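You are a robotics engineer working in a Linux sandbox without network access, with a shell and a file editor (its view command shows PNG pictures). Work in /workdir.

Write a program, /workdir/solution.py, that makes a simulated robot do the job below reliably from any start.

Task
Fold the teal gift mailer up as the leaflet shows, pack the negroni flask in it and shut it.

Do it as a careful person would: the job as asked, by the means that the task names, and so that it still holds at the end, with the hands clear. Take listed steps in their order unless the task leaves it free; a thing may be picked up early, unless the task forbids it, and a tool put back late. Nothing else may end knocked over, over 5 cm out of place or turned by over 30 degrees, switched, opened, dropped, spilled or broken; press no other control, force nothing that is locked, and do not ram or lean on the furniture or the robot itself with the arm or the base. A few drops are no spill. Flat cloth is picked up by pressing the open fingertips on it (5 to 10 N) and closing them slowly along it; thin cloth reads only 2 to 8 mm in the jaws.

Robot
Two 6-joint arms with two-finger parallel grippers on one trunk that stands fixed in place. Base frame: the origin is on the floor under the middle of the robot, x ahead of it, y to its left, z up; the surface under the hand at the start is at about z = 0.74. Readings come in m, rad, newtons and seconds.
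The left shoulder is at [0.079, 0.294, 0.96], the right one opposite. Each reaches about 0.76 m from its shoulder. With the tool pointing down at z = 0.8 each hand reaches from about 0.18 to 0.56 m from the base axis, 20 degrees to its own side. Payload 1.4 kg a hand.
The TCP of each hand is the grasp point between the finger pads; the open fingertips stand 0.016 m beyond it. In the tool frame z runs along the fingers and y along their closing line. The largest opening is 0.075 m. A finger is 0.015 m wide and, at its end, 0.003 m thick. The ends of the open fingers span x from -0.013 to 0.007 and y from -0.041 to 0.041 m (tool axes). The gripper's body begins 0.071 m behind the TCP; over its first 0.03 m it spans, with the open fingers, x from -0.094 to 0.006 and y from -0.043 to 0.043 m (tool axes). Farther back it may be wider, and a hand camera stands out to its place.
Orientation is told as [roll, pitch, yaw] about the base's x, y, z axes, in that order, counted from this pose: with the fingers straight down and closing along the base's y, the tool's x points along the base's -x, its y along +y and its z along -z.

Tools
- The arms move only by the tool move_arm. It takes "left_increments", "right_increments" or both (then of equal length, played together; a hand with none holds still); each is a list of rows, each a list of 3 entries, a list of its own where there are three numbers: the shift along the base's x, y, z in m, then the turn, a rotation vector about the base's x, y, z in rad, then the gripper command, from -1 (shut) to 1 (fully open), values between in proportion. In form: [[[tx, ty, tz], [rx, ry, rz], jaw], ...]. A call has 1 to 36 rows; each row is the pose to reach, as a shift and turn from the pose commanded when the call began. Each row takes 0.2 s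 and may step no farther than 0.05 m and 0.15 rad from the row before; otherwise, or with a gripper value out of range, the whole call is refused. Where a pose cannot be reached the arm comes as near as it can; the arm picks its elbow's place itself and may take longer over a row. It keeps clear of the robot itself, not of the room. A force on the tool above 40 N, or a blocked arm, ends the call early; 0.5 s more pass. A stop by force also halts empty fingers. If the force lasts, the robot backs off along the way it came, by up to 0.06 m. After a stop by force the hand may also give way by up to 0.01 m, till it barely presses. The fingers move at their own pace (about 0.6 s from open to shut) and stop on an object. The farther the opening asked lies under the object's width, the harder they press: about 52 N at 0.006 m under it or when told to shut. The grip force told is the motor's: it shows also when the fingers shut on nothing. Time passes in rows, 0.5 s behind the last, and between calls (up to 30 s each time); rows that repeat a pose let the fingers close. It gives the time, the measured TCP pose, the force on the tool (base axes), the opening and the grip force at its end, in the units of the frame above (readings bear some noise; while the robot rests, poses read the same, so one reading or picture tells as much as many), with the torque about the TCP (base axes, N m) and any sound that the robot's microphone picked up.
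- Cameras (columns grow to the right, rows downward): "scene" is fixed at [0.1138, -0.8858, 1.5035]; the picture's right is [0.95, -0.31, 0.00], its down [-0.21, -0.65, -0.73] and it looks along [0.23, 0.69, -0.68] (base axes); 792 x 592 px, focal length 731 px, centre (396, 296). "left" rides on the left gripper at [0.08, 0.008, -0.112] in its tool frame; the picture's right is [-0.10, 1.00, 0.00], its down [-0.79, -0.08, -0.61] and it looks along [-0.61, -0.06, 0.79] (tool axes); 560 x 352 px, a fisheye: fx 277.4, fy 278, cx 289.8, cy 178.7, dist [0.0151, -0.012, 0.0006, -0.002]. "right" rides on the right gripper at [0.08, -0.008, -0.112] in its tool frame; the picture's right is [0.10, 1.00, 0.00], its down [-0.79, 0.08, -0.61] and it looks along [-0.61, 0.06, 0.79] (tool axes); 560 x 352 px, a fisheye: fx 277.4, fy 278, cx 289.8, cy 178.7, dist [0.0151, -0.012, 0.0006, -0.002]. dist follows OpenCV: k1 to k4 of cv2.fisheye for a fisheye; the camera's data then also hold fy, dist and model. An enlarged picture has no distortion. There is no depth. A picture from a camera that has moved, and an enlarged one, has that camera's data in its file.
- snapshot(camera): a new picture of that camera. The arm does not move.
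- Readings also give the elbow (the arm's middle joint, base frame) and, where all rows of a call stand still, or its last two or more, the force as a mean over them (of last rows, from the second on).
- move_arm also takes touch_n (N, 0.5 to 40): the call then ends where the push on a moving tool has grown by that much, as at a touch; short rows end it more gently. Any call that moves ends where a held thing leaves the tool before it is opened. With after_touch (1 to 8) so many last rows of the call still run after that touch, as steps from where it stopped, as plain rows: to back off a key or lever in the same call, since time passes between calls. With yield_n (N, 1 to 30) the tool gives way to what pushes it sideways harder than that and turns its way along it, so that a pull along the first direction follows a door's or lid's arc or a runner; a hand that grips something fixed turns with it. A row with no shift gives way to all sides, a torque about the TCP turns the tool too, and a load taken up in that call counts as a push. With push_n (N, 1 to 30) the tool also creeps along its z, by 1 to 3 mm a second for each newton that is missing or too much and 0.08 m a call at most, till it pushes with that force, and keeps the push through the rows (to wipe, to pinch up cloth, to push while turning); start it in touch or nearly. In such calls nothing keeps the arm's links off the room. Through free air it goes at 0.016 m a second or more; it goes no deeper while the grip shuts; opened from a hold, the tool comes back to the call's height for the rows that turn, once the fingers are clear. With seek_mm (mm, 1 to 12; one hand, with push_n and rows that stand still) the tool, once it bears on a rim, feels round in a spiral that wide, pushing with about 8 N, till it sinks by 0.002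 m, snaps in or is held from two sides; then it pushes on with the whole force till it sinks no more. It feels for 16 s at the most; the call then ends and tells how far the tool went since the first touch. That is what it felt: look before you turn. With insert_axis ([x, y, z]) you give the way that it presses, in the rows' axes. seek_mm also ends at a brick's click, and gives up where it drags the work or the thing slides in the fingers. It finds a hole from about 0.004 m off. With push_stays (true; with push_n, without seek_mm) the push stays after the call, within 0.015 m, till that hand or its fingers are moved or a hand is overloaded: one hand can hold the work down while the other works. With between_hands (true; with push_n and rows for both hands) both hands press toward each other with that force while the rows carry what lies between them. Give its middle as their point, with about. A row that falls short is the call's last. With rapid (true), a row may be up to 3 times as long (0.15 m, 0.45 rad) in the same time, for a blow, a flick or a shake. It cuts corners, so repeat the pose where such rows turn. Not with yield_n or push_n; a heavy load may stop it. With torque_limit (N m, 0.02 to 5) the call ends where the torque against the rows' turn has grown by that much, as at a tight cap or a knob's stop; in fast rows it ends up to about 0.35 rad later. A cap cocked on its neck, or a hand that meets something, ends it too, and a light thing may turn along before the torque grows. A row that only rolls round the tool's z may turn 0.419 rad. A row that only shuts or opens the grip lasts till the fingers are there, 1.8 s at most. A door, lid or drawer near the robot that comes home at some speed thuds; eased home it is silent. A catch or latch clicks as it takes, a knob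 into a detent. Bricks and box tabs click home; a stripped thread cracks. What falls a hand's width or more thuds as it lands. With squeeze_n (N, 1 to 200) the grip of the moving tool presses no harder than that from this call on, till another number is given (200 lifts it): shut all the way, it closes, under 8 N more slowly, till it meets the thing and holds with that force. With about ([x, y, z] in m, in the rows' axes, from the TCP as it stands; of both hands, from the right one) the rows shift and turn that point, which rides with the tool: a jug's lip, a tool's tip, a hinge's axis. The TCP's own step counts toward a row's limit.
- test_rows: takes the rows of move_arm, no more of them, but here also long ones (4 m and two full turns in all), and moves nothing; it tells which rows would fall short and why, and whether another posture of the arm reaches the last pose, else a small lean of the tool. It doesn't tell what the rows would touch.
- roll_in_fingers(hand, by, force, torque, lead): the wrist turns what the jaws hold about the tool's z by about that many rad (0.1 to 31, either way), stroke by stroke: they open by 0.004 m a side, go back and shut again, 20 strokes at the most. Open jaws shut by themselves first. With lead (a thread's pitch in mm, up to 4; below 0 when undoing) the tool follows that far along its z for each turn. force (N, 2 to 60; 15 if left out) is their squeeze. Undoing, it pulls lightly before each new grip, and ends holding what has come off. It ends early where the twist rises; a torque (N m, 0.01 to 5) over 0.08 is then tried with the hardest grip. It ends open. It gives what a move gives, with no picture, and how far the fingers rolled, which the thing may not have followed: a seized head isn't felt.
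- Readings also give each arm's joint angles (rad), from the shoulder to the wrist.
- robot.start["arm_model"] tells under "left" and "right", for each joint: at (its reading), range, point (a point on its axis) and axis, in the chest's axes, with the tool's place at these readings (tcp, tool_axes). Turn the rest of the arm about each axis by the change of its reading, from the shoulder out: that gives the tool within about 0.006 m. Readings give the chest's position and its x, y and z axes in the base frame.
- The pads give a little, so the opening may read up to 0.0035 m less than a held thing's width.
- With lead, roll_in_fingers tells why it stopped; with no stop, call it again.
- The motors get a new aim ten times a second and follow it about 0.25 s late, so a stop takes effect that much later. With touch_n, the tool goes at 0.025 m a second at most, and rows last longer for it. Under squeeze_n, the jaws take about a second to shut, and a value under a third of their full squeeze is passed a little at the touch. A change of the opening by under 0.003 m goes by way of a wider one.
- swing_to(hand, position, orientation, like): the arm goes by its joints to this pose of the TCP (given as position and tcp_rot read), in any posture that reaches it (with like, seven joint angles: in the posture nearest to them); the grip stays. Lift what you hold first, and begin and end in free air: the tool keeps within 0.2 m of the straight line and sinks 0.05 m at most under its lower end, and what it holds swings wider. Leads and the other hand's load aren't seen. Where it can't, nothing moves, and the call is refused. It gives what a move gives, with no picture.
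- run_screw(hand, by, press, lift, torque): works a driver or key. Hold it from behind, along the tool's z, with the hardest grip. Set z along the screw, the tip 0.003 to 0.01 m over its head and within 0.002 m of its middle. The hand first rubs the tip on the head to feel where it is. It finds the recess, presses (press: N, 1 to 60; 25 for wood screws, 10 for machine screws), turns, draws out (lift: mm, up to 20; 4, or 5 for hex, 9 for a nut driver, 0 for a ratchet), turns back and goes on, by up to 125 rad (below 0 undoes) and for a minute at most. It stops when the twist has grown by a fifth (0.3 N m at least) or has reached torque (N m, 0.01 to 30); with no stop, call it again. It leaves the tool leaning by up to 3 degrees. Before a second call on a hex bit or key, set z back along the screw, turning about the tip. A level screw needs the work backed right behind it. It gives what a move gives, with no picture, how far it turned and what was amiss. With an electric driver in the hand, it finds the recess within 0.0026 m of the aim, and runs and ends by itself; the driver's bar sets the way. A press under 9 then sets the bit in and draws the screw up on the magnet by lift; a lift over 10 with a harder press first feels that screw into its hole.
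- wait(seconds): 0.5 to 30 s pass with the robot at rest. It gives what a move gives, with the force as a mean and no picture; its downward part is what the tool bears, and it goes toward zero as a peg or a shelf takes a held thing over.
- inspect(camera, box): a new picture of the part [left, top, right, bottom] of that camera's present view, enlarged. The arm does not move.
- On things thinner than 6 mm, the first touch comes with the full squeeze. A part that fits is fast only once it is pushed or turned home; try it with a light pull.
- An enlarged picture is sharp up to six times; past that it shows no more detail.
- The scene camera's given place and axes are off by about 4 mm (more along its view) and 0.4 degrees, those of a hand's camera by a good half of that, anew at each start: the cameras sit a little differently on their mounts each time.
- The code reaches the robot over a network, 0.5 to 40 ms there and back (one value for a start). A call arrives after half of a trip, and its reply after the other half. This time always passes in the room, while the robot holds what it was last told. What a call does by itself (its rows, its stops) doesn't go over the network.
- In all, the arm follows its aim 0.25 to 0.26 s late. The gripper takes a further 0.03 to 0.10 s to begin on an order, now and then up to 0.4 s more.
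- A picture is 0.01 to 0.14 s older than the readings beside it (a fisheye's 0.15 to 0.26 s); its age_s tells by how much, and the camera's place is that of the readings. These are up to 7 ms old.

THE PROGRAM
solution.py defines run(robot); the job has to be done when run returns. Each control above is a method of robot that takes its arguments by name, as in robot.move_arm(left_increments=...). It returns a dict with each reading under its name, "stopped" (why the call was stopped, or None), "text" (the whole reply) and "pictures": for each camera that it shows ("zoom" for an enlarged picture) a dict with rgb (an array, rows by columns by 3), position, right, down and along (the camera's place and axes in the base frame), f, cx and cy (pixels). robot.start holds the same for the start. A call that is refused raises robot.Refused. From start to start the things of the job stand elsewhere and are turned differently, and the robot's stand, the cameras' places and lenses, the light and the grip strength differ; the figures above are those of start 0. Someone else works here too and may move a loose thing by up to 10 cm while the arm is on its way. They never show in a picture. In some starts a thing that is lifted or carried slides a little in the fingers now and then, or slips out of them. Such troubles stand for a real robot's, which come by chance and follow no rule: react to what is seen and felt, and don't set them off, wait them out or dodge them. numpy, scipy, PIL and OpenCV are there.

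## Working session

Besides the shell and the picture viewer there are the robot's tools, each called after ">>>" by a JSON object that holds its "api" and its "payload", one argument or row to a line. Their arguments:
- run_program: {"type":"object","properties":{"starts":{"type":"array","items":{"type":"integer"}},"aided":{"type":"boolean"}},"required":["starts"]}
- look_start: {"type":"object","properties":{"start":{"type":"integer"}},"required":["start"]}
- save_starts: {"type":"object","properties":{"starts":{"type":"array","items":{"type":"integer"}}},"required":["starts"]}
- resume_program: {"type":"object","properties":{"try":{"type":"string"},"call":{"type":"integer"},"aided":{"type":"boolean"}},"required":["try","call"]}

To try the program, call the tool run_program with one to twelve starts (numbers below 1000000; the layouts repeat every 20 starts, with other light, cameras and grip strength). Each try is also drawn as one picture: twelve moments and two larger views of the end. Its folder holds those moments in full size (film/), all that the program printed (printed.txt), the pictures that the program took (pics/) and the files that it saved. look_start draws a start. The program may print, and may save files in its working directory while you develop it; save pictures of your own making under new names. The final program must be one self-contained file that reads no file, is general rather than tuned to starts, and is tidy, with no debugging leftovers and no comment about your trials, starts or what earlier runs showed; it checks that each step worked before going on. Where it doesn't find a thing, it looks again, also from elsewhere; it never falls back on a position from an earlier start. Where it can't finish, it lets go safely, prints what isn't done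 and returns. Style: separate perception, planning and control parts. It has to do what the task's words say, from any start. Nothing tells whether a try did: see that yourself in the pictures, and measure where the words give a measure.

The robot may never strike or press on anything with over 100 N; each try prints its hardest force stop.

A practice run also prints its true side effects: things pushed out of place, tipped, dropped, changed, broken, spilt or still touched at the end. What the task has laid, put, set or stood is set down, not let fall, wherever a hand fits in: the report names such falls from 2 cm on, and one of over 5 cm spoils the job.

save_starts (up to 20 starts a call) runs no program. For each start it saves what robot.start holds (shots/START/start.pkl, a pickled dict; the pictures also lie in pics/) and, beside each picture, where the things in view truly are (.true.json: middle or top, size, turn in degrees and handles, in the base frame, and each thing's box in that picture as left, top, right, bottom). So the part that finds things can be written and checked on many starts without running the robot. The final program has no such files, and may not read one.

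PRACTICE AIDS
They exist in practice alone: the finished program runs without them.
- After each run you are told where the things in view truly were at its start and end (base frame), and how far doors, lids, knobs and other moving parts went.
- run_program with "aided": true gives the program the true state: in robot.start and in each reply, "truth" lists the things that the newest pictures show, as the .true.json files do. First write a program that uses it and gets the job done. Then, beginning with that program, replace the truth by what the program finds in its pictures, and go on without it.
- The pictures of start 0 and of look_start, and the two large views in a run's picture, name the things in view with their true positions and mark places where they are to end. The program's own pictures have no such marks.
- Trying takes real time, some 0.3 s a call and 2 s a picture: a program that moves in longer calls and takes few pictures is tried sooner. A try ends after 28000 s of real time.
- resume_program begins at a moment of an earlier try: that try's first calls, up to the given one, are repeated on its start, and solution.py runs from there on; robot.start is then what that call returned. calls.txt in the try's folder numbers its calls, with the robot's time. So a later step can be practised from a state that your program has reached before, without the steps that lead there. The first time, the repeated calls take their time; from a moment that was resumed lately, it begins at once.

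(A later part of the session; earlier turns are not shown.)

View /workdir/pics/m.png

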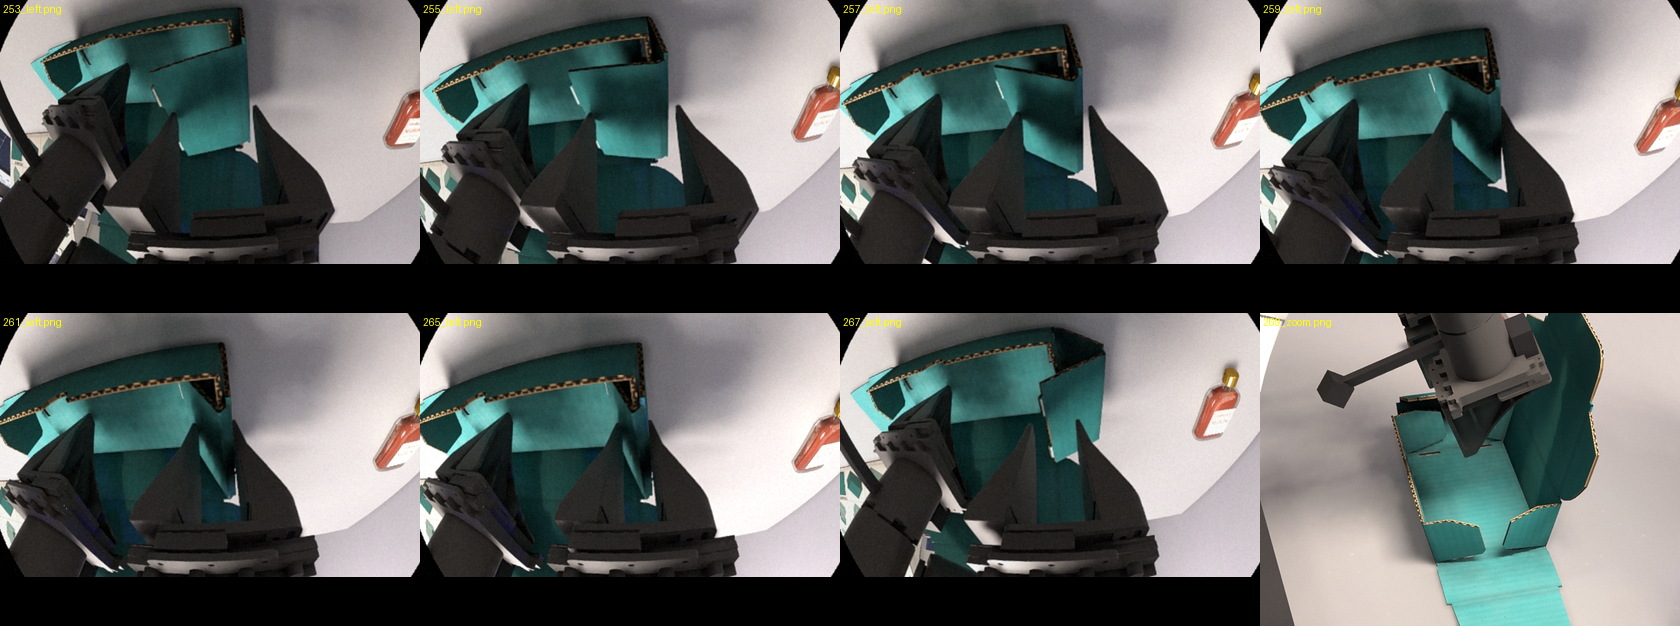

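```bash
cd /workdir && wc -l src/*.py *.py *.sh && cat src/10_geom.py src/20_arm.py src/30_card.py
```

```text
    83 src/10_geom.py
   168 src/20_arm.py
    92 src/30_card.py
   154 src/40_see.py
   198 src/60_ctl.py
    31 src/base0.py
    64 src/card0.py
    39 src/dev.py
    31 src/e1.py
    34 src/e2.py
    22 src/e3.py
    18 src/e4.py
    20 src/e5.py
     2 src/e6.py
    10 src/e7.py
   113 src/p.py
    29 src/x.py
     8 a1.py
    21 a2.py
    10 a3.py
    15 a4.py
    23 a5.py
    28 a6.py
    14 a7.py
    32 dry.py
    18 geo.py
    26 lay.py
    14 montage.py
    20 rect.py
    13 s1.py
    14 s2.py
     8 s3.py
   879 solution.py
    10 t1.py
    15 t2.py
    47 tool.py
     7 build.sh
     2 show.sh
  2332 total
import pickle
import time

import cv2
import numpy as np
from scipy.spatial import ConvexHull
from scipy.spatial.transform import Rotation

# =============================================================================
# Geometry
# =============================================================================

MM = 0.001
DEG = np.pi / 180
TABLE_Z = 0.74
LEFT, RIGHT = 1, -1
SIDES = (LEFT, RIGHT)
NAME = {LEFT: "left", RIGHT: "right"}
DOWN = np.diag([-1.0, 1.0, -1.0])


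class Failed(Exception):
    """A step could not be done."""


def rotv(vector):
    return cv2.Rodrigues(np.asarray(vector, float))[0]


def logr(matrix):
    return Rotation.from_matrix(matrix).as_rotvec()


def pose(rotation, position):
    out = np.eye(4)
    out[:3, :3] = rotation
    out[:3, 3] = position
    return out


def shift(x, y, z):
    return pose(np.eye(3), (x, y, z))


def inv(frame):
    return pose(frame[:3, :3].T, -frame[:3, :3].T @ frame[:3, 3])


def apply(frame, points):
    return np.asarray(points) @ frame[:3, :3].T + frame[:3, 3]


def delta(six):
    return pose(rotv(six[3:]), six[:3])


def undelta(frame):
    return np.r_[frame[:3, 3], logr(frame[:3, :3])]


def gap(goal, now):
    """Shift and turn, in base axes, that lead from one pose to another."""
    return np.r_[goal[:3, 3] - now[:3, 3], logr(goal[:3, :3] @ now[:3, :3].T)]


def blend(a, b, part):
    step = gap(b, a) * part
    return pose(rotv(step[3:]) @ a[:3, :3], a[:3, 3] + step[:3])


def on_table(place):
    """Frame of a thing that lies on the table at (x, y, yaw)."""
    return pose(rotv((0, 0, place[2])), (place[0], place[1], TABLE_Z))


def wrap(angle, period=2 * np.pi):
    return (angle + period / 2) % period - period / 2


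def cross(a, b):
    return a[..., [1, 2, 0]] * b[..., [2, 0, 1]] - a[..., [2, 0, 1]] * b[..., [1, 2, 0]]


# =============================================================================
# Model of an arm and its hand
# =============================================================================

TIP = shift(0, 0, 0.016)
REAL_JOINTS = [0, 1, 3, 4, 5, 6]


class ArmModel:
    """Kinematics as read from the motors, and as corrected by the cameras.

    The correction holds: joint zeros (6), sag of the joints under gravity (6),
    seat of the arm (6) and seat of the hand's camera (6).
    """

    SPREAD = np.r_[[0.02, 0.03, 0.03, 0.05, 0.05, 0.05], [1e-5, 0.002, 0.003, 0.02, 0.02, 0.02],
                   [0.012] * 3, [0.025] * 3, [0.002] * 3, [0.004] * 3]

    def __init__(self, start, side):
        given = start["arm_model"][NAME[side]]
        chest = pose(np.array(start["chest axes"]).T, start["chest position"])
        self.side = side
        self.rest = np.array(given["at"])[REAL_JOINTS]
        self.low, self.high = np.array(given["range"])[REAL_JOINTS].T
        self.points = apply(chest, given["point"])[REAL_JOINTS]
        axes = np.array(given["axis"])[REAL_JOINTS] @ chest[:3, :3].T
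        self.axes = axes / np.linalg.norm(axes, axis=1)[:, None]
        self.tool = pose(rotv(logr(chest[:3, :3] @ np.array(given["tool_axes"]).T)),
                         apply(chest, given["tcp"]))
        self.mount = inv(read_pose(start, side)) @ camera_pose(start["pictures"][NAME[side]])
        self.correction = np.zeros(len(self.SPREAD))

    def chain(self, joints):
        """Read TCP pose, and each joint's axis and a point on it."""
        turn, offset = np.eye(3), np.zeros(3)
        axes, points = np.empty((6, 3)), np.empty((6, 3))
        for i, angle in enumerate(joints - self.rest):
            axes[i] = turn @ self.axes[i]
            points[i] = turn @ self.points[i] + offset
            turn = turn @ rotv(self.axes[i] * angle)
            offset = points[i] - turn @ self.points[i]
        return pose(turn, offset) @ self.tool, axes, points

    def read_tcp(self, joints):
        return self.chain(joints)[0]

    def jacobian(self, joints):
        tcp, axes, points = self.chain(joints)
        return np.vstack([cross(axes, (tcp @ TIP)[:3, 3] - points).T, axes.T])

    def tip(self, joints, correction=None):
        """Where the end of the shut fingers truly is."""
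        fix = self.correction if correction is None else correction
        tcp, axes, points = self.chain(joints)
        load = -10 * cross(axes, apply(tcp, (-0.044, 0, -0.13)) - points)[:, 2]
        seat = shift(*self.points[0])
        return (seat @ delta(fix[12:18]) @ inv(seat)
                @ self.read_tcp(joints + fix[:6] + fix[6:12] * load) @ TIP)

    def camera(self, joints, correction=None):
        fix = self.correction if correction is None else correction
        return self.tip(joints, fix) @ inv(TIP) @ self.mount @ delta(fix[18:])

    def solve(self, goal, seed=None, forward=None):
        """Joint angles that bring the fingertips to the goal, or None."""
        forward = forward or self.tip
        if seed is None:
            way = goal[:3, 3] - self.points[0]
            swing = -self.side * np.arctan2(way[1], way[0])
            yaw = np.arctan2(-goal[0, 1] - goal[1, 0], goal[1, 1] - goal[0, 0])
            seed = [swing, 0.6, 1.6, 0.9, np.pi / 2, wrap(swing + self.side * yaw)]
        joints = np.array(seed, float)
        for _ in range(30):
            miss = gap(goal, forward(joints))
            if np.abs(miss).max() < 2e-5:
                return joints
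            jac = self.jacobian(joints)
            step = jac.T @ np.linalg.solve(jac @ jac.T + 1e-5 * np.eye(6), miss)
            joints += step * min(1, 0.4 / np.abs(step).max())
        return None

    def room(self, joints):
        """Distance (rad) from the joints' ends and from a stretched elbow."""
        if joints is None:
            return -1.0
        return min((joints - self.low).min(), (self.high - joints).min(), joints[2] - 0.4)


def read_pose(reply, side):
    turn = Rotation.from_euler("xyz", reply[NAME[side] + "_tcp_rot"]).as_matrix()
    return pose(turn @ DOWN, reply[NAME[side] + "_position"])


def camera_pose(picture):
    axes = np.array([picture["right"], picture["down"], picture["along"]]).T
    return pose(rotv(logr(axes)), picture["position"])


class Solid:
    """A convex body, with points spread along its edges."""

    def __init__(self, corners, spacing=0.004):
        self.corners = np.array(corners, float)
        hull = ConvexHull(self.corners)
        self.planes = np.unique(hull.equations.round(6), axis=0)
        points = [self.corners]
        for face, neighbours in enumerate(hull.neighbors):
            for skip, other in enumerate(neighbours):
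                if other > face and hull.equations[face, :3] @ hull.equations[other, :3] < 0.999:
                    a, b = self.corners[np.delete(hull.simplices[face], skip)]
                    points.append(np.linspace(a, b, int(np.linalg.norm(b - a) / spacing) + 2)[1:-1])
        self.points = np.vstack(points)
        self.middle = self.corners.mean(0)
        self.radius = np.linalg.norm(self.corners - self.middle, axis=1).max()

    def distance(self, points):
        return (points @ self.planes[:, :3].T + self.planes[:, 3]).max(1)

    def hides(self, eye, points, margin=0.0):
        """Which of the lines from the eye to the points pass through the body."""
        start = self.planes[:, :3] @ eye + self.planes[:, 3] - margin
        rate = (points - eye) @ self.planes[:, :3].T + 1e-12
        at = -start / rate
        return np.where(rate < 0, at, 0).max(1) < np.where(rate > 0, at, 1).min(1)


def loft(*sections, spacing=0.004):
    """Solid through rectangles (z, x0, x1, y0, y1), given in mm."""
    return Solid([np.array([x, y, z]) * MM for z, x0, x1, y0, y1 in sections
                  for x in (x0, x1) for y in (y0, y1)], spacing)


FINGER_SECTIONS = [(0, -7, 6, 0, 3), (-25, -26, 7, 0, 6.5), (-58, -50, 8, 1.5, 15),
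                   (-75, -94, 8, 2.5, 20), (-85, -94, 8, 3, 21)]
FINGER = {s: [loft(*[(z, x0, x1, s * y0, s * y1) for z, x0, x1, y0, y1 in pair])
              for pair in zip(FINGER_SECTIONS, FINGER_SECTIONS[1:])] for s in SIDES}
HAND_BODY = {
    "rail": loft((-85, -98, 12, -50, 50), (-112, -98, 12, -50, 50), spacing=0.008),
    "motor": loft((-112, -90, -14, -30, 30), (-220, -76, -12, -32, 32), spacing=0.008),
    "camera": loft((-113, 64, 100, -21, 21), (-150, 64, 100, -21, 21), spacing=0.008),
    "bracket": loft((-125, -14, 70, -12, 12), (-150, -14, 70, -12, 12), spacing=0.008)}
FULL_OPENING = 0.075


def hand_solids(tip, opening):
    """The parts of a hand: name -> (solid, frame)."""
    parts = {name: (solid, tip) for name, solid in HAND_BODY.items()}
    for s in SIDES:
        for i, solid in enumerate(FINGER[s]):
            parts["finger", s, i] = (solid, tip @ shift(0, s * opening / 2, 0))
    return parts


def clearances(these, those, within=0.02):
    """Distances of the pairs of parts that are near each other."""
    found = {}
    for name, (a, at_a) in these.items():
        middle, back = apply(at_a, a.middle), inv(at_a)
        for other, (b, at_b) in those.items():
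            if np.linalg.norm(middle - apply(at_b, b.middle)) < a.radius + b.radius + within:
                b_in_a = back @ at_b
                distance = min(a.distance(apply(b_in_a, b.points)).min(),
                               b.distance(apply(inv(b_in_a), a.points)).min())
                if distance < within:
                    found[name, other] = distance
    return found


# =============================================================================
# Model of the mailer
#
# Its frame lies under the middle of its floor: u toward the lid, v to the left.
# =============================================================================

THICK = 0.0026


class Panel:
    """A stiff piece of the blank; outline and hinge are in mm, as it lies flat."""

    def __init__(self, parent, hinge, axis, outline):
        self.parent = parent
        self.hinge = np.r_[np.array(hinge) * MM, THICK / 2]
        self.axis = np.r_[axis, 0.0]
        if cv2.contourArea(np.float32(outline), True) < 0:
            outline = outline[::-1]
        self.outline = np.array(outline) * MM
        self.solid = Solid([(u, v, z) for u, v in self.outline for z in (0, THICK)])

    def covers(self, point):
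        return cv2.pointPolygonTest(np.float32(self.outline / MM), tuple(point / MM), False) >= 0


def make_panels():
    def mirrored(half):
        return half + [(u, -v) for u, v in half[::-1]]

    panels = {
        "floor": Panel(None, (0, 0), (1, 0), mirrored([(-54, 93.2), (54, 93.2)])),
        "front": Panel("floor", (-54, 0), (0, 1), mirrored(
            [(-99, 0.1), (-100.4, 5.2), (-104.2, 9.1), (-109.6, 10.5), (-109.6, 90.8), (-54, 90.8)])),
        "back": Panel("floor", (54, 0), (0, -1), mirrored([(54, 90.8), (109, 90.8)])),
        "lid": Panel("back", (109, 0), (0, -1), mirrored([(109, 83.3), (215, 83.3)])),
        "flap": Panel("lid", (213.5, 0), (0, -1), mirrored(
            [(213.5, 78.1), (244, 78.1), (251.3, 76), (258.3, 71.6), (262.6, 64.6), (264.7, 57)]))}
    ear = [(57.7, 90), (57.7, 137), (61.5, 141), (92, 141), (105.6, 117), (108, 90)]
    beside = [
        ("front ear", "front", 90, [(-u, v) for u, v in ear]),
        ("back ear", "back", 90, ear),
        ("wing", "lid", 82, [(113, 82), (114.3, 90), (117.7, 98), (125, 107.2), (138, 117.5),
                             (157.5, 129), (192.5, 129), (209.3, 82)]),
        ("outer", "floor", 93.2, [(-54.5, 93.2), (-55.8, 99), (-55.8, 149.8), (55.8, 149.8),
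                                  (55.8, 99), (54.5, 93.2)]),
        ("top", "outer", 148.3, [(-51.8, 148.3), (-51.5, 155.2), (51.5, 155.2), (51.8, 148.3)]),
        ("inner", "top", 155.2, [(-51.5, 155.2), (-48.7, 209.8), (-39, 209.8), (-37, 212.8),
                                 (-20, 212.8), (-18, 209.8), (18, 209.8), (20, 212.8), (37, 212.8),
                                 (39, 209.8), (48.7, 209.8), (51.5, 155.2)])]
    for s in SIDES:
        for name, parent, hinge, outline in beside:
            panels[name, s] = Panel(parent if parent in panels else (parent, s), (0, s * hinge),
                                    (s, 0), [(u, s * v) for u, v in outline])
    return panels


PANELS = make_panels()


def panel_frames(folds, frame=np.eye(4)):
    """Where each panel lies when the creases are folded by these angles (degrees)."""
    frames = {}
    for name, panel in PANELS.items():
        turn = rotv(panel.axis * folds.get(name, 0.0) * DEG)
        frames[name] = frames.get(panel.parent, frame) @ pose(turn, panel.hinge - turn @ panel.hinge)
    return frames


def card_solids(folds, frame):
    return {name: (PANELS[name].solid, at) for name, at in panel_frames(folds, frame).items()}


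def edge_samples(panel, spacing=0.004):
    """Points along a panel's outline, each with the way out of the panel."""
    for a, b in zip(panel.outline, np.roll(panel.outline, -1, 0)):
        length = np.linalg.norm(b - a)
        if length > 0.006 and max(abs(a[1]), abs(b[1])) < 0.211:
            count = int(length / spacing)
            for part in (np.arange(count) + 0.5) / count:
                yield a + part * (b - a), np.array([b[1] - a[1], a[0] - b[0]]) / length


def flat_outline():
    rim = [(np.r_[point, THICK], np.r_[out, 0]) for panel in PANELS.values()
           for point, out in edge_samples(panel)
           if not any(other.covers(point + 0.006 * out) for other in PANELS.values())]
    return np.array([point for point, _ in rim]), np.array([out for _, out in rim])


RIM, RIM_OUT = flat_outline()
```

```bash
cd /workdir && cat src/40_see.py src/60_ctl.py
```

```text
# =============================================================================
# Perception
# =============================================================================

class View:
    """A picture with its lens; side is the hand that took it, or 0 for the scene camera."""

    def __init__(self, picture, side, joints=None):
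        self.picture, self.side, self.joints = picture, side, joints
        self.rgb = np.asarray(picture["rgb"], np.float32)
        self.height, self.width = self.rgb.shape[:2]

    def project(self, points):
        """Pixels of points given in the camera's frame."""
        lens = self.picture
        if lens.get("model") == "fisheye":
            off = np.hypot(points[:, 0], points[:, 1]) + 1e-12
            angle = np.arctan2(off, points[:, 2])
            gain = angle * np.polyval(np.r_[lens["dist"][::-1], 1], np.minimum(angle, 1.4) ** 2) / off
        else:
            gain = 1 / np.maximum(points[:, 2], 1e-3)
        return np.c_[points[:, 0] * gain * lens["f"] + lens["cx"] - 0.5,
                     points[:, 1] * gain * lens.get("fy", lens["f"]) + lens["cy"] - 0.5]

    def shows(self, pixels, border=4):
        return ((pixels > border) & (pixels < np.array([self.width, self.height]) - 1 - border)).all(-1)

    def colours(self, pixels):
        pixels = np.float32(pixels)
        return cv2.remap(self.rgb, pixels[..., 0], pixels[..., 1], cv2.INTER_LINEAR,
                         borderMode=cv2.BORDER_REPLICATE)

    def edge_normals(self, points, along, out):
        """Pixels of points on edges, and the unit ways across the edges."""
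        pixels = self.project(points)
        tangent = self.project(points + 1e-4 * along) - pixels
        normals = np.c_[tangent[:, 1], -tangent[:, 0]] / (np.linalg.norm(tangent, axis=1)[:, None] + 1e-12)
        outward = ((self.project(points + 1e-4 * out) - pixels) * normals).sum(1)
        return pixels, normals * np.where(outward < 0, -1, 1)[:, None]


def tealness(rgb):
    return (rgb[..., 1] + rgb[..., 2]) / 2 - rgb[..., 0]


def is_teal(rgb):
    return (tealness(rgb) > 0.22 * rgb[..., 1] + 4) & (rgb[..., 1] > 0.85 * rgb[..., 2])


def peaks(strength, steps):
    """Index, place and height of the highest value in each row."""
    rows = np.arange(len(strength))
    best = strength.argmax(1).clip(1, len(steps) - 2)
    a, b, c = (strength[rows, best + i] for i in (-1, 0, 1))
    fine = (0.5 * (a - c) / np.minimum(a - 2 * b + c, -1e-6)).clip(-1, 1)
    return best, steps[best] + fine * (steps[1] - steps[0]), b


def slopes(function, at, step=1e-6):
    """A vector function's value and its Jacobian."""
    value = function(at)
    return value, np.array([function(at + step * unit) - value for unit in np.eye(len(at))]).T / step


def fit_blank(view, blank, reaches=(30, 20, 10, 5, 3, 3)):
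    """Fit the flat blank's frame, as the camera sees it, to the rim of the teal.

    Gives the frame and the information that the picture holds on it, or None.
    """
    for reach in reaches:
        turn = blank[:3, :3].T
        pixels, normals = view.edge_normals(apply(blank, RIM), RIM_OUT[:, [1, 0, 2]] * (-1, 1, 0) @ turn,
                                            RIM_OUT @ turn)
        steps = np.arange(-reach - 8, reach + 8.1, 0.5)
        strip = view.colours(pixels[:, None] + normals[:, None] * steps[:, None])
        teal, light = cv2.GaussianBlur(tealness(strip), (7, 1), 1.4), strip.mean(2)
        best, offset, height = peaks((np.roll(teal, 2, 1) - np.roll(teal, -2, 1))[:, 16:-16], steps[16:-16])
        found, rows = pixels + normals * offset[:, None], np.arange(len(RIM))
        good = (height > 12) & (light[rows, best + 32] > 0.7 * light[rows, best + 8]) & view.shows(found)
        if good.sum() < 50:
            return None
        for turn in range(6):
            miss, jac = slopes(lambda x: ((view.project(apply(blank @ delta(x), RIM[good])) - found[good])
                                          * normals[good]).sum(1), np.zeros(6))
            weight = 1 / (1 + (miss / max(reach / 6 if turn > 1 else reach, 0.4)) ** 2)
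            information = jac.T @ (jac * weight[:, None]) + np.diag([1e4] * 3 + [1e2] * 3)
            blank = blank @ delta(-np.linalg.solve(information, jac.T @ (weight * miss)))
    close = np.abs(miss) < 0.8
    return (blank, information) if close.sum() > 60 and close.mean() > 0.75 else None


class Calibration:
    """Finds where the arms and cameras truly are, from views of the flat blank."""

    SCENE_SPREAD = np.r_[0.004, 0.004, 0.008, [0.006] * 3]
    ARM_PLAY = np.r_[[0.0006] * 3, [0.0025] * 3]

    def __init__(self, arms, scene_picture):
        self.arms = arms
        self.scene_given = camera_pose(scene_picture)
        self.scene_correction = np.zeros(6)
        self.sightings = []
        self.places = []

    def camera(self, view):
        if view.side:
            return self.arms[view.side].camera(view.joints)
        return self.scene_given @ delta(self.scene_correction)

    def new_place(self, place):
        """The views that follow show the blank at a place of its own."""
        self.places.append(np.array(place, float))

    def add(self, view):
        fit = fit_blank(view, inv(self.camera(view)) @ on_table(self.places[-1]))
        if fit is None:
            return False
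        blank, information = fit
        doubt = np.linalg.inv(information)
        if view.side:
            tcp = inv(blank) @ inv(self.arms[view.side].mount)
            carry = slopes(lambda x: undelta(tcp @ delta(x) @ inv(tcp)), np.zeros(6))[1] * self.ARM_PLAY
            doubt = doubt + carry @ carry.T
        self.sightings.append((view.side, view.joints, len(self.places) - 1, inv(blank),
                               np.linalg.cholesky(np.linalg.inv(doubt)).T))
        return True

    def solve(self):
        size = len(ArmModel.SPREAD)
        slots = {LEFT: np.arange(size), RIGHT: size + np.arange(size), 0: 2 * size + np.arange(6)}
        state = np.concatenate([self.arms[LEFT].correction, self.arms[RIGHT].correction,
                                self.scene_correction, *self.places])
        prior = np.r_[ArmModel.SPREAD, ArmModel.SPREAD, self.SCENE_SPREAD, [10.0] * 3 * len(self.places)] ** -2
        for turn in range(4):
            normal, pull, scores = np.diag(prior), prior * state, []
            for side, joints, place, seen, whiten in self.sightings:
                def misfit(x):
                    eye = self.arms[side].camera(joints, x[:-3]) if side else self.scene_given @ delta(x[:-3])
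                    return whiten @ undelta(seen @ inv(eye) @ on_table(x[-3:]))

                used = np.r_[slots[side], 2 * size + 6 + 3 * place + np.arange(3)]
                miss, jac = slopes(misfit, state[used])
                weight = 1 / (1 + miss @ miss / 40) if turn else 1
                normal[np.ix_(used, used)] += weight * jac.T @ jac
                pull[used] += weight * jac.T @ miss
                scores.append(miss @ miss)
            state = state - np.linalg.solve(normal, pull)
        for side in SIDES:
            self.arms[side].correction = state[slots[side]]
        self.scene_correction = state[slots[0]]
        self.places = list(state[2 * size + 6:].reshape(-1, 3))
        return scores


# =============================================================================
# Control
# =============================================================================

class Aim:
    """A fingertip pose, the jaws' opening and the force to bear on the work there.

    The trim is added to the joints' command to make up for a load that was felt.
    """

    def __init__(self, tip, opening=0.0, force=(0, 0, 0), joints=None, trim=0.0):
        self.tip, self.opening, self.joints, self.trim = tip, opening, joints, trim
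        self.force = np.array(force, float)


class Servo:
    """Turns aims into commands for one arm, allowing for its softness and friction."""

    STIFFNESS = np.array([250.0, 300, 250, 28, 23, 6])
    FRICTION = np.array([0.1, 0.3, 0.3, 0.55, 0.55, 0.65]) * DEG

    def __init__(self, model, start):
        self.model, self.side = model, model.side
        self.joints = model.rest
        self.read(start)
        self.command = read_pose(start, self.side)
        self.wanted = self.joints
        self.opening, self.force, self.trim = FULL_OPENING, np.zeros(3), 0.0
        self.sliding = np.zeros(6)
        self.lag = np.c_[self.FRICTION, np.zeros(6)]
        self.lag_doubt = np.array([np.diag([0.25 * DEG, 0.5 * DEG]) ** 2] * 6)

    def read(self, reply):
        name = NAME[self.side]
        rough = np.array(reply[name + "_joint angles"])[REAL_JOINTS]
        fine = self.model.solve(read_pose(reply, self.side), rough, self.model.read_tcp)
        self.joints = rough if fine is None else fine
        self.read_opening = reply[name + "_opening"]

    def tip(self):
        return self.model.tip(self.joints)

    def aim(self):
        return Aim(self.model.tip(self.wanted), self.opening, self.force, self.wanted, self.trim)

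    def commands(self, aims):
        """The TCP poses to command for a run of aims."""
        poses, last = [], self.joints
        for aim in aims:
            self.sliding = np.clip(self.sliding + (aim.joints - last) / (0.1 * DEG), -1, 1)
            torque = self.model.jacobian(aim.joints)[:3].T @ aim.force
            joints = aim.joints + aim.trim + torque / self.STIFFNESS + self.lag[:, 0] * self.sliding + self.lag[:, 1]
            self.sent = np.clip(joints, self.model.low + 0.01, self.model.high - 0.01)
            poses.append(self.model.read_tcp(self.sent))
            last = aim.joints
        self.wanted, self.opening, self.force, self.trim = aim.joints, aim.opening, aim.force, aim.trim
        return poses

    def learn(self):
        """Update friction and bias from where a move through free air came to rest."""
        for i in np.flatnonzero(np.abs(self.sliding) == 1):
            row = np.array([self.sliding[i], 1.0])
            gain = self.lag_doubt[i] @ row / (row @ self.lag_doubt[i] @ row + (0.25 * DEG) ** 2)
            surprise = self.sent[i] - self.joints[i] - row @ self.lag[i]
            self.lag[i] += gain * np.clip(surprise, -DEG, DEG)
            self.lag_doubt[i] += np.diag([0, 0.04 * DEG]) ** 2 - np.outer(gain, row @ self.lag_doubt[i])

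    def miss(self):
        return (self.tip() - self.model.tip(self.wanted))[:3, 3]

    def next_trim(self, most):
        """The trim that makes up for the present miss, pressing by `most` newtons at the most."""
        levers = self.model.jacobian(self.joints)[:3]
        give = levers.T / self.STIFFNESS[:, None]
        force = np.linalg.solve(levers @ give, levers @ (self.trim * np.ones(6)))
        force -= 0.8 * np.linalg.solve(levers @ give + 0.0006 * np.eye(3), self.miss())
        return give @ force * min(1, most / (np.linalg.norm(force) + 1e-9))

    def resync(self, reply):
        self.command = read_pose(reply, self.side)
        self.wanted, self.force, self.trim = self.joints, np.zeros(3), 0.0


class Motion:
    """Plays paths of aims on one arm or on both together."""

    ROW_TIME = 0.2
    JAW_STEP = 0.0035

    def __init__(self, robot, arms):
        self.robot = robot
        self.servos = {s: Servo(arms[s], robot.start) for s in SIDES}
        self.reply = robot.start

    def play(self, rows, **options):
        """Run one aim a row; rows maps a side to its aims, with their joints solved."""
        count = max(len(aims) for aims in rows.values())
        rows = {s: aims + aims[-1:] * (count - len(aims)) for s, aims in rows.items()}
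        poses = {s: [self.servos[s].command] + self.servos[s].commands(aims) for s, aims in rows.items()}
        steps = []
        for i in range(count):
            gaps = np.array([gap(poses[s][i + 1], poses[s][i]) for s in rows])
            parts = 1 + int(max(np.linalg.norm(gaps[:, :3], axis=1).max() / 0.049,
                                np.linalg.norm(gaps[:, 3:], axis=1).max() / 0.148))
            steps += [{s: (blend(poses[s][i], poses[s][i + 1], (k + 1) / parts), rows[s][i].opening)
                       for s in rows} for k in range(parts)]
        for first in range(0, len(steps), 36):
            chunk, call = steps[first:first + 36], {}
            for s in rows:
                moves = [(gap(step[s][0], self.servos[s].command), step[s][1]) for step in chunk]
                call[NAME[s] + "_increments"] = [
                    [move[:3].tolist(), move[3:].tolist(), float(np.clip(2 * opening / FULL_OPENING - 1, -1, 1))]
                    for move, opening in moves]
            self.reply = self.robot.move_arm(**call, **options)
            for s, servo in self.servos.items():
                servo.read(self.reply)
                if s in rows:
                    servo.command = chunk[-1][s][0]
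            if self.reply["stopped"] or "out of reach" in self.reply["text"]:
                for s in rows:
                    self.servos[s].resync(self.reply)
                raise Failed("an arm was stopped on its way")

    def path(self, ways, speed=0.08, turn_speed=0.6, **options):
        """Straight lines through aims; ways maps a side to its list of them."""
        last = {s: self.servos[s].aim() for s in ways}
        joints = {s: last[s].joints for s in ways}
        rows = {s: [] for s in ways}
        for leg in range(max(len(aims) for aims in ways.values())):
            goal = {s: aims[min(leg, len(aims) - 1)] for s, aims in ways.items()}
            seconds = max(max(np.linalg.norm(gap(goal[s].tip, last[s].tip)[:3]) / speed,
                              np.linalg.norm(gap(goal[s].tip, last[s].tip)[3:]) / turn_speed,
                              np.linalg.norm(goal[s].force - last[s].force) / 20,
                              abs(goal[s].opening - last[s].opening) / 0.1) for s in ways)
            count = max(1, int(np.ceil(seconds / self.ROW_TIME - 0.2)))
            for s in ways:
                a, b, model = last[s], goal[s], self.servos[s].model
                notches = max(1, int(abs(b.opening - a.opening) / self.JAW_STEP))
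                for part in np.arange(1, count + 1) / count:
                    tip = blend(a.tip, b.tip, part)
                    joints[s] = model.solve(tip, joints[s])
                    if model.room(joints[s]) < 0:
                        raise Failed(f"the {NAME[s]} hand cannot reach its work")
                    opening = a.opening + round(part * notches) / notches * (b.opening - a.opening)
                    rows[s].append(Aim(tip, opening, a.force + part * (b.force - a.force), joints[s],
                                       a.trim + part * (b.trim - a.trim)))
            last = goal
        self.play(rows, **options)

    def follow(self, ways, most=10, speed=0.06, **options):
        """Like path, but aim by aim, making up for what the work pushes the hands off their way."""
        for leg in range(max(len(aims) for aims in ways.values())):
            goals = {s: aims[min(leg, len(aims) - 1)] for s, aims in ways.items()}
            self.path({s: [Aim(aim.tip, aim.opening, aim.force, trim=self.servos[s].next_trim(most))]
                       for s, aim in goals.items()}, speed, **options)

    def swing(self, goals):
        """Go through free air by the joints; goals maps a side to its aim."""
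        ends, count = {}, 2
        for s, goal in goals.items():
            servo = self.servos[s]
            ends[s] = servo.model.solve(goal.tip)
            if servo.model.room(ends[s]) < 0:
                raise Failed(f"the {NAME[s]} hand cannot reach its work")
            move = gap(goal.tip, servo.aim().tip)
            count = max(count, 2 + int(max(np.linalg.norm(move[:3]) / 0.04, np.linalg.norm(move[3:]) / 0.13,
                                           np.abs(ends[s] - servo.wanted).max() / 0.14)))
        parts = np.r_[np.arange(1, count) / (count - 0.8), 1]
        self.play({s: [Aim(None, goal.opening, joints=ends[s] * part + self.servos[s].wanted * (1 - part))
                       for part in parts] for s, goal in goals.items()})
        for s in goals:
            self.servos[s].learn()

    def look(self, *sides):
        """New views from these cameras, once the arms have come to rest."""
        time.sleep(0.4)
        return [self.view(s, self.robot.snapshot(camera=NAME.get(s, "scene"))) for s in sides]

    def view(self, side, reply):
        picture = reply["pictures"][NAME.get(side, "scene")]
        if not side:
            return View(picture, 0)
        servo = self.servos[side]
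        joints = servo.model.solve(camera_pose(picture) @ inv(servo.model.mount), servo.joints,
                                   servo.model.read_tcp)
        return View(picture, side, servo.joints if joints is None else joints)


def attitude(side, yaw=0.0, back=0.0, out=0.0):
    """A hand's axes in the mailer's frame, mirrored for the two sides.

    At yaw 0 the jaws close along v and the fingers' slanted edge faces the lid;
    yaw turns that edge toward the other hand. The wrist then leans toward the
    lid (back) and toward the hand's own side (out). All in degrees.
    """
    return rotv((-side * out * DEG, back * DEG, 0)) @ rotv((0, 0, -side * yaw * DEG)) @ DOWN
```

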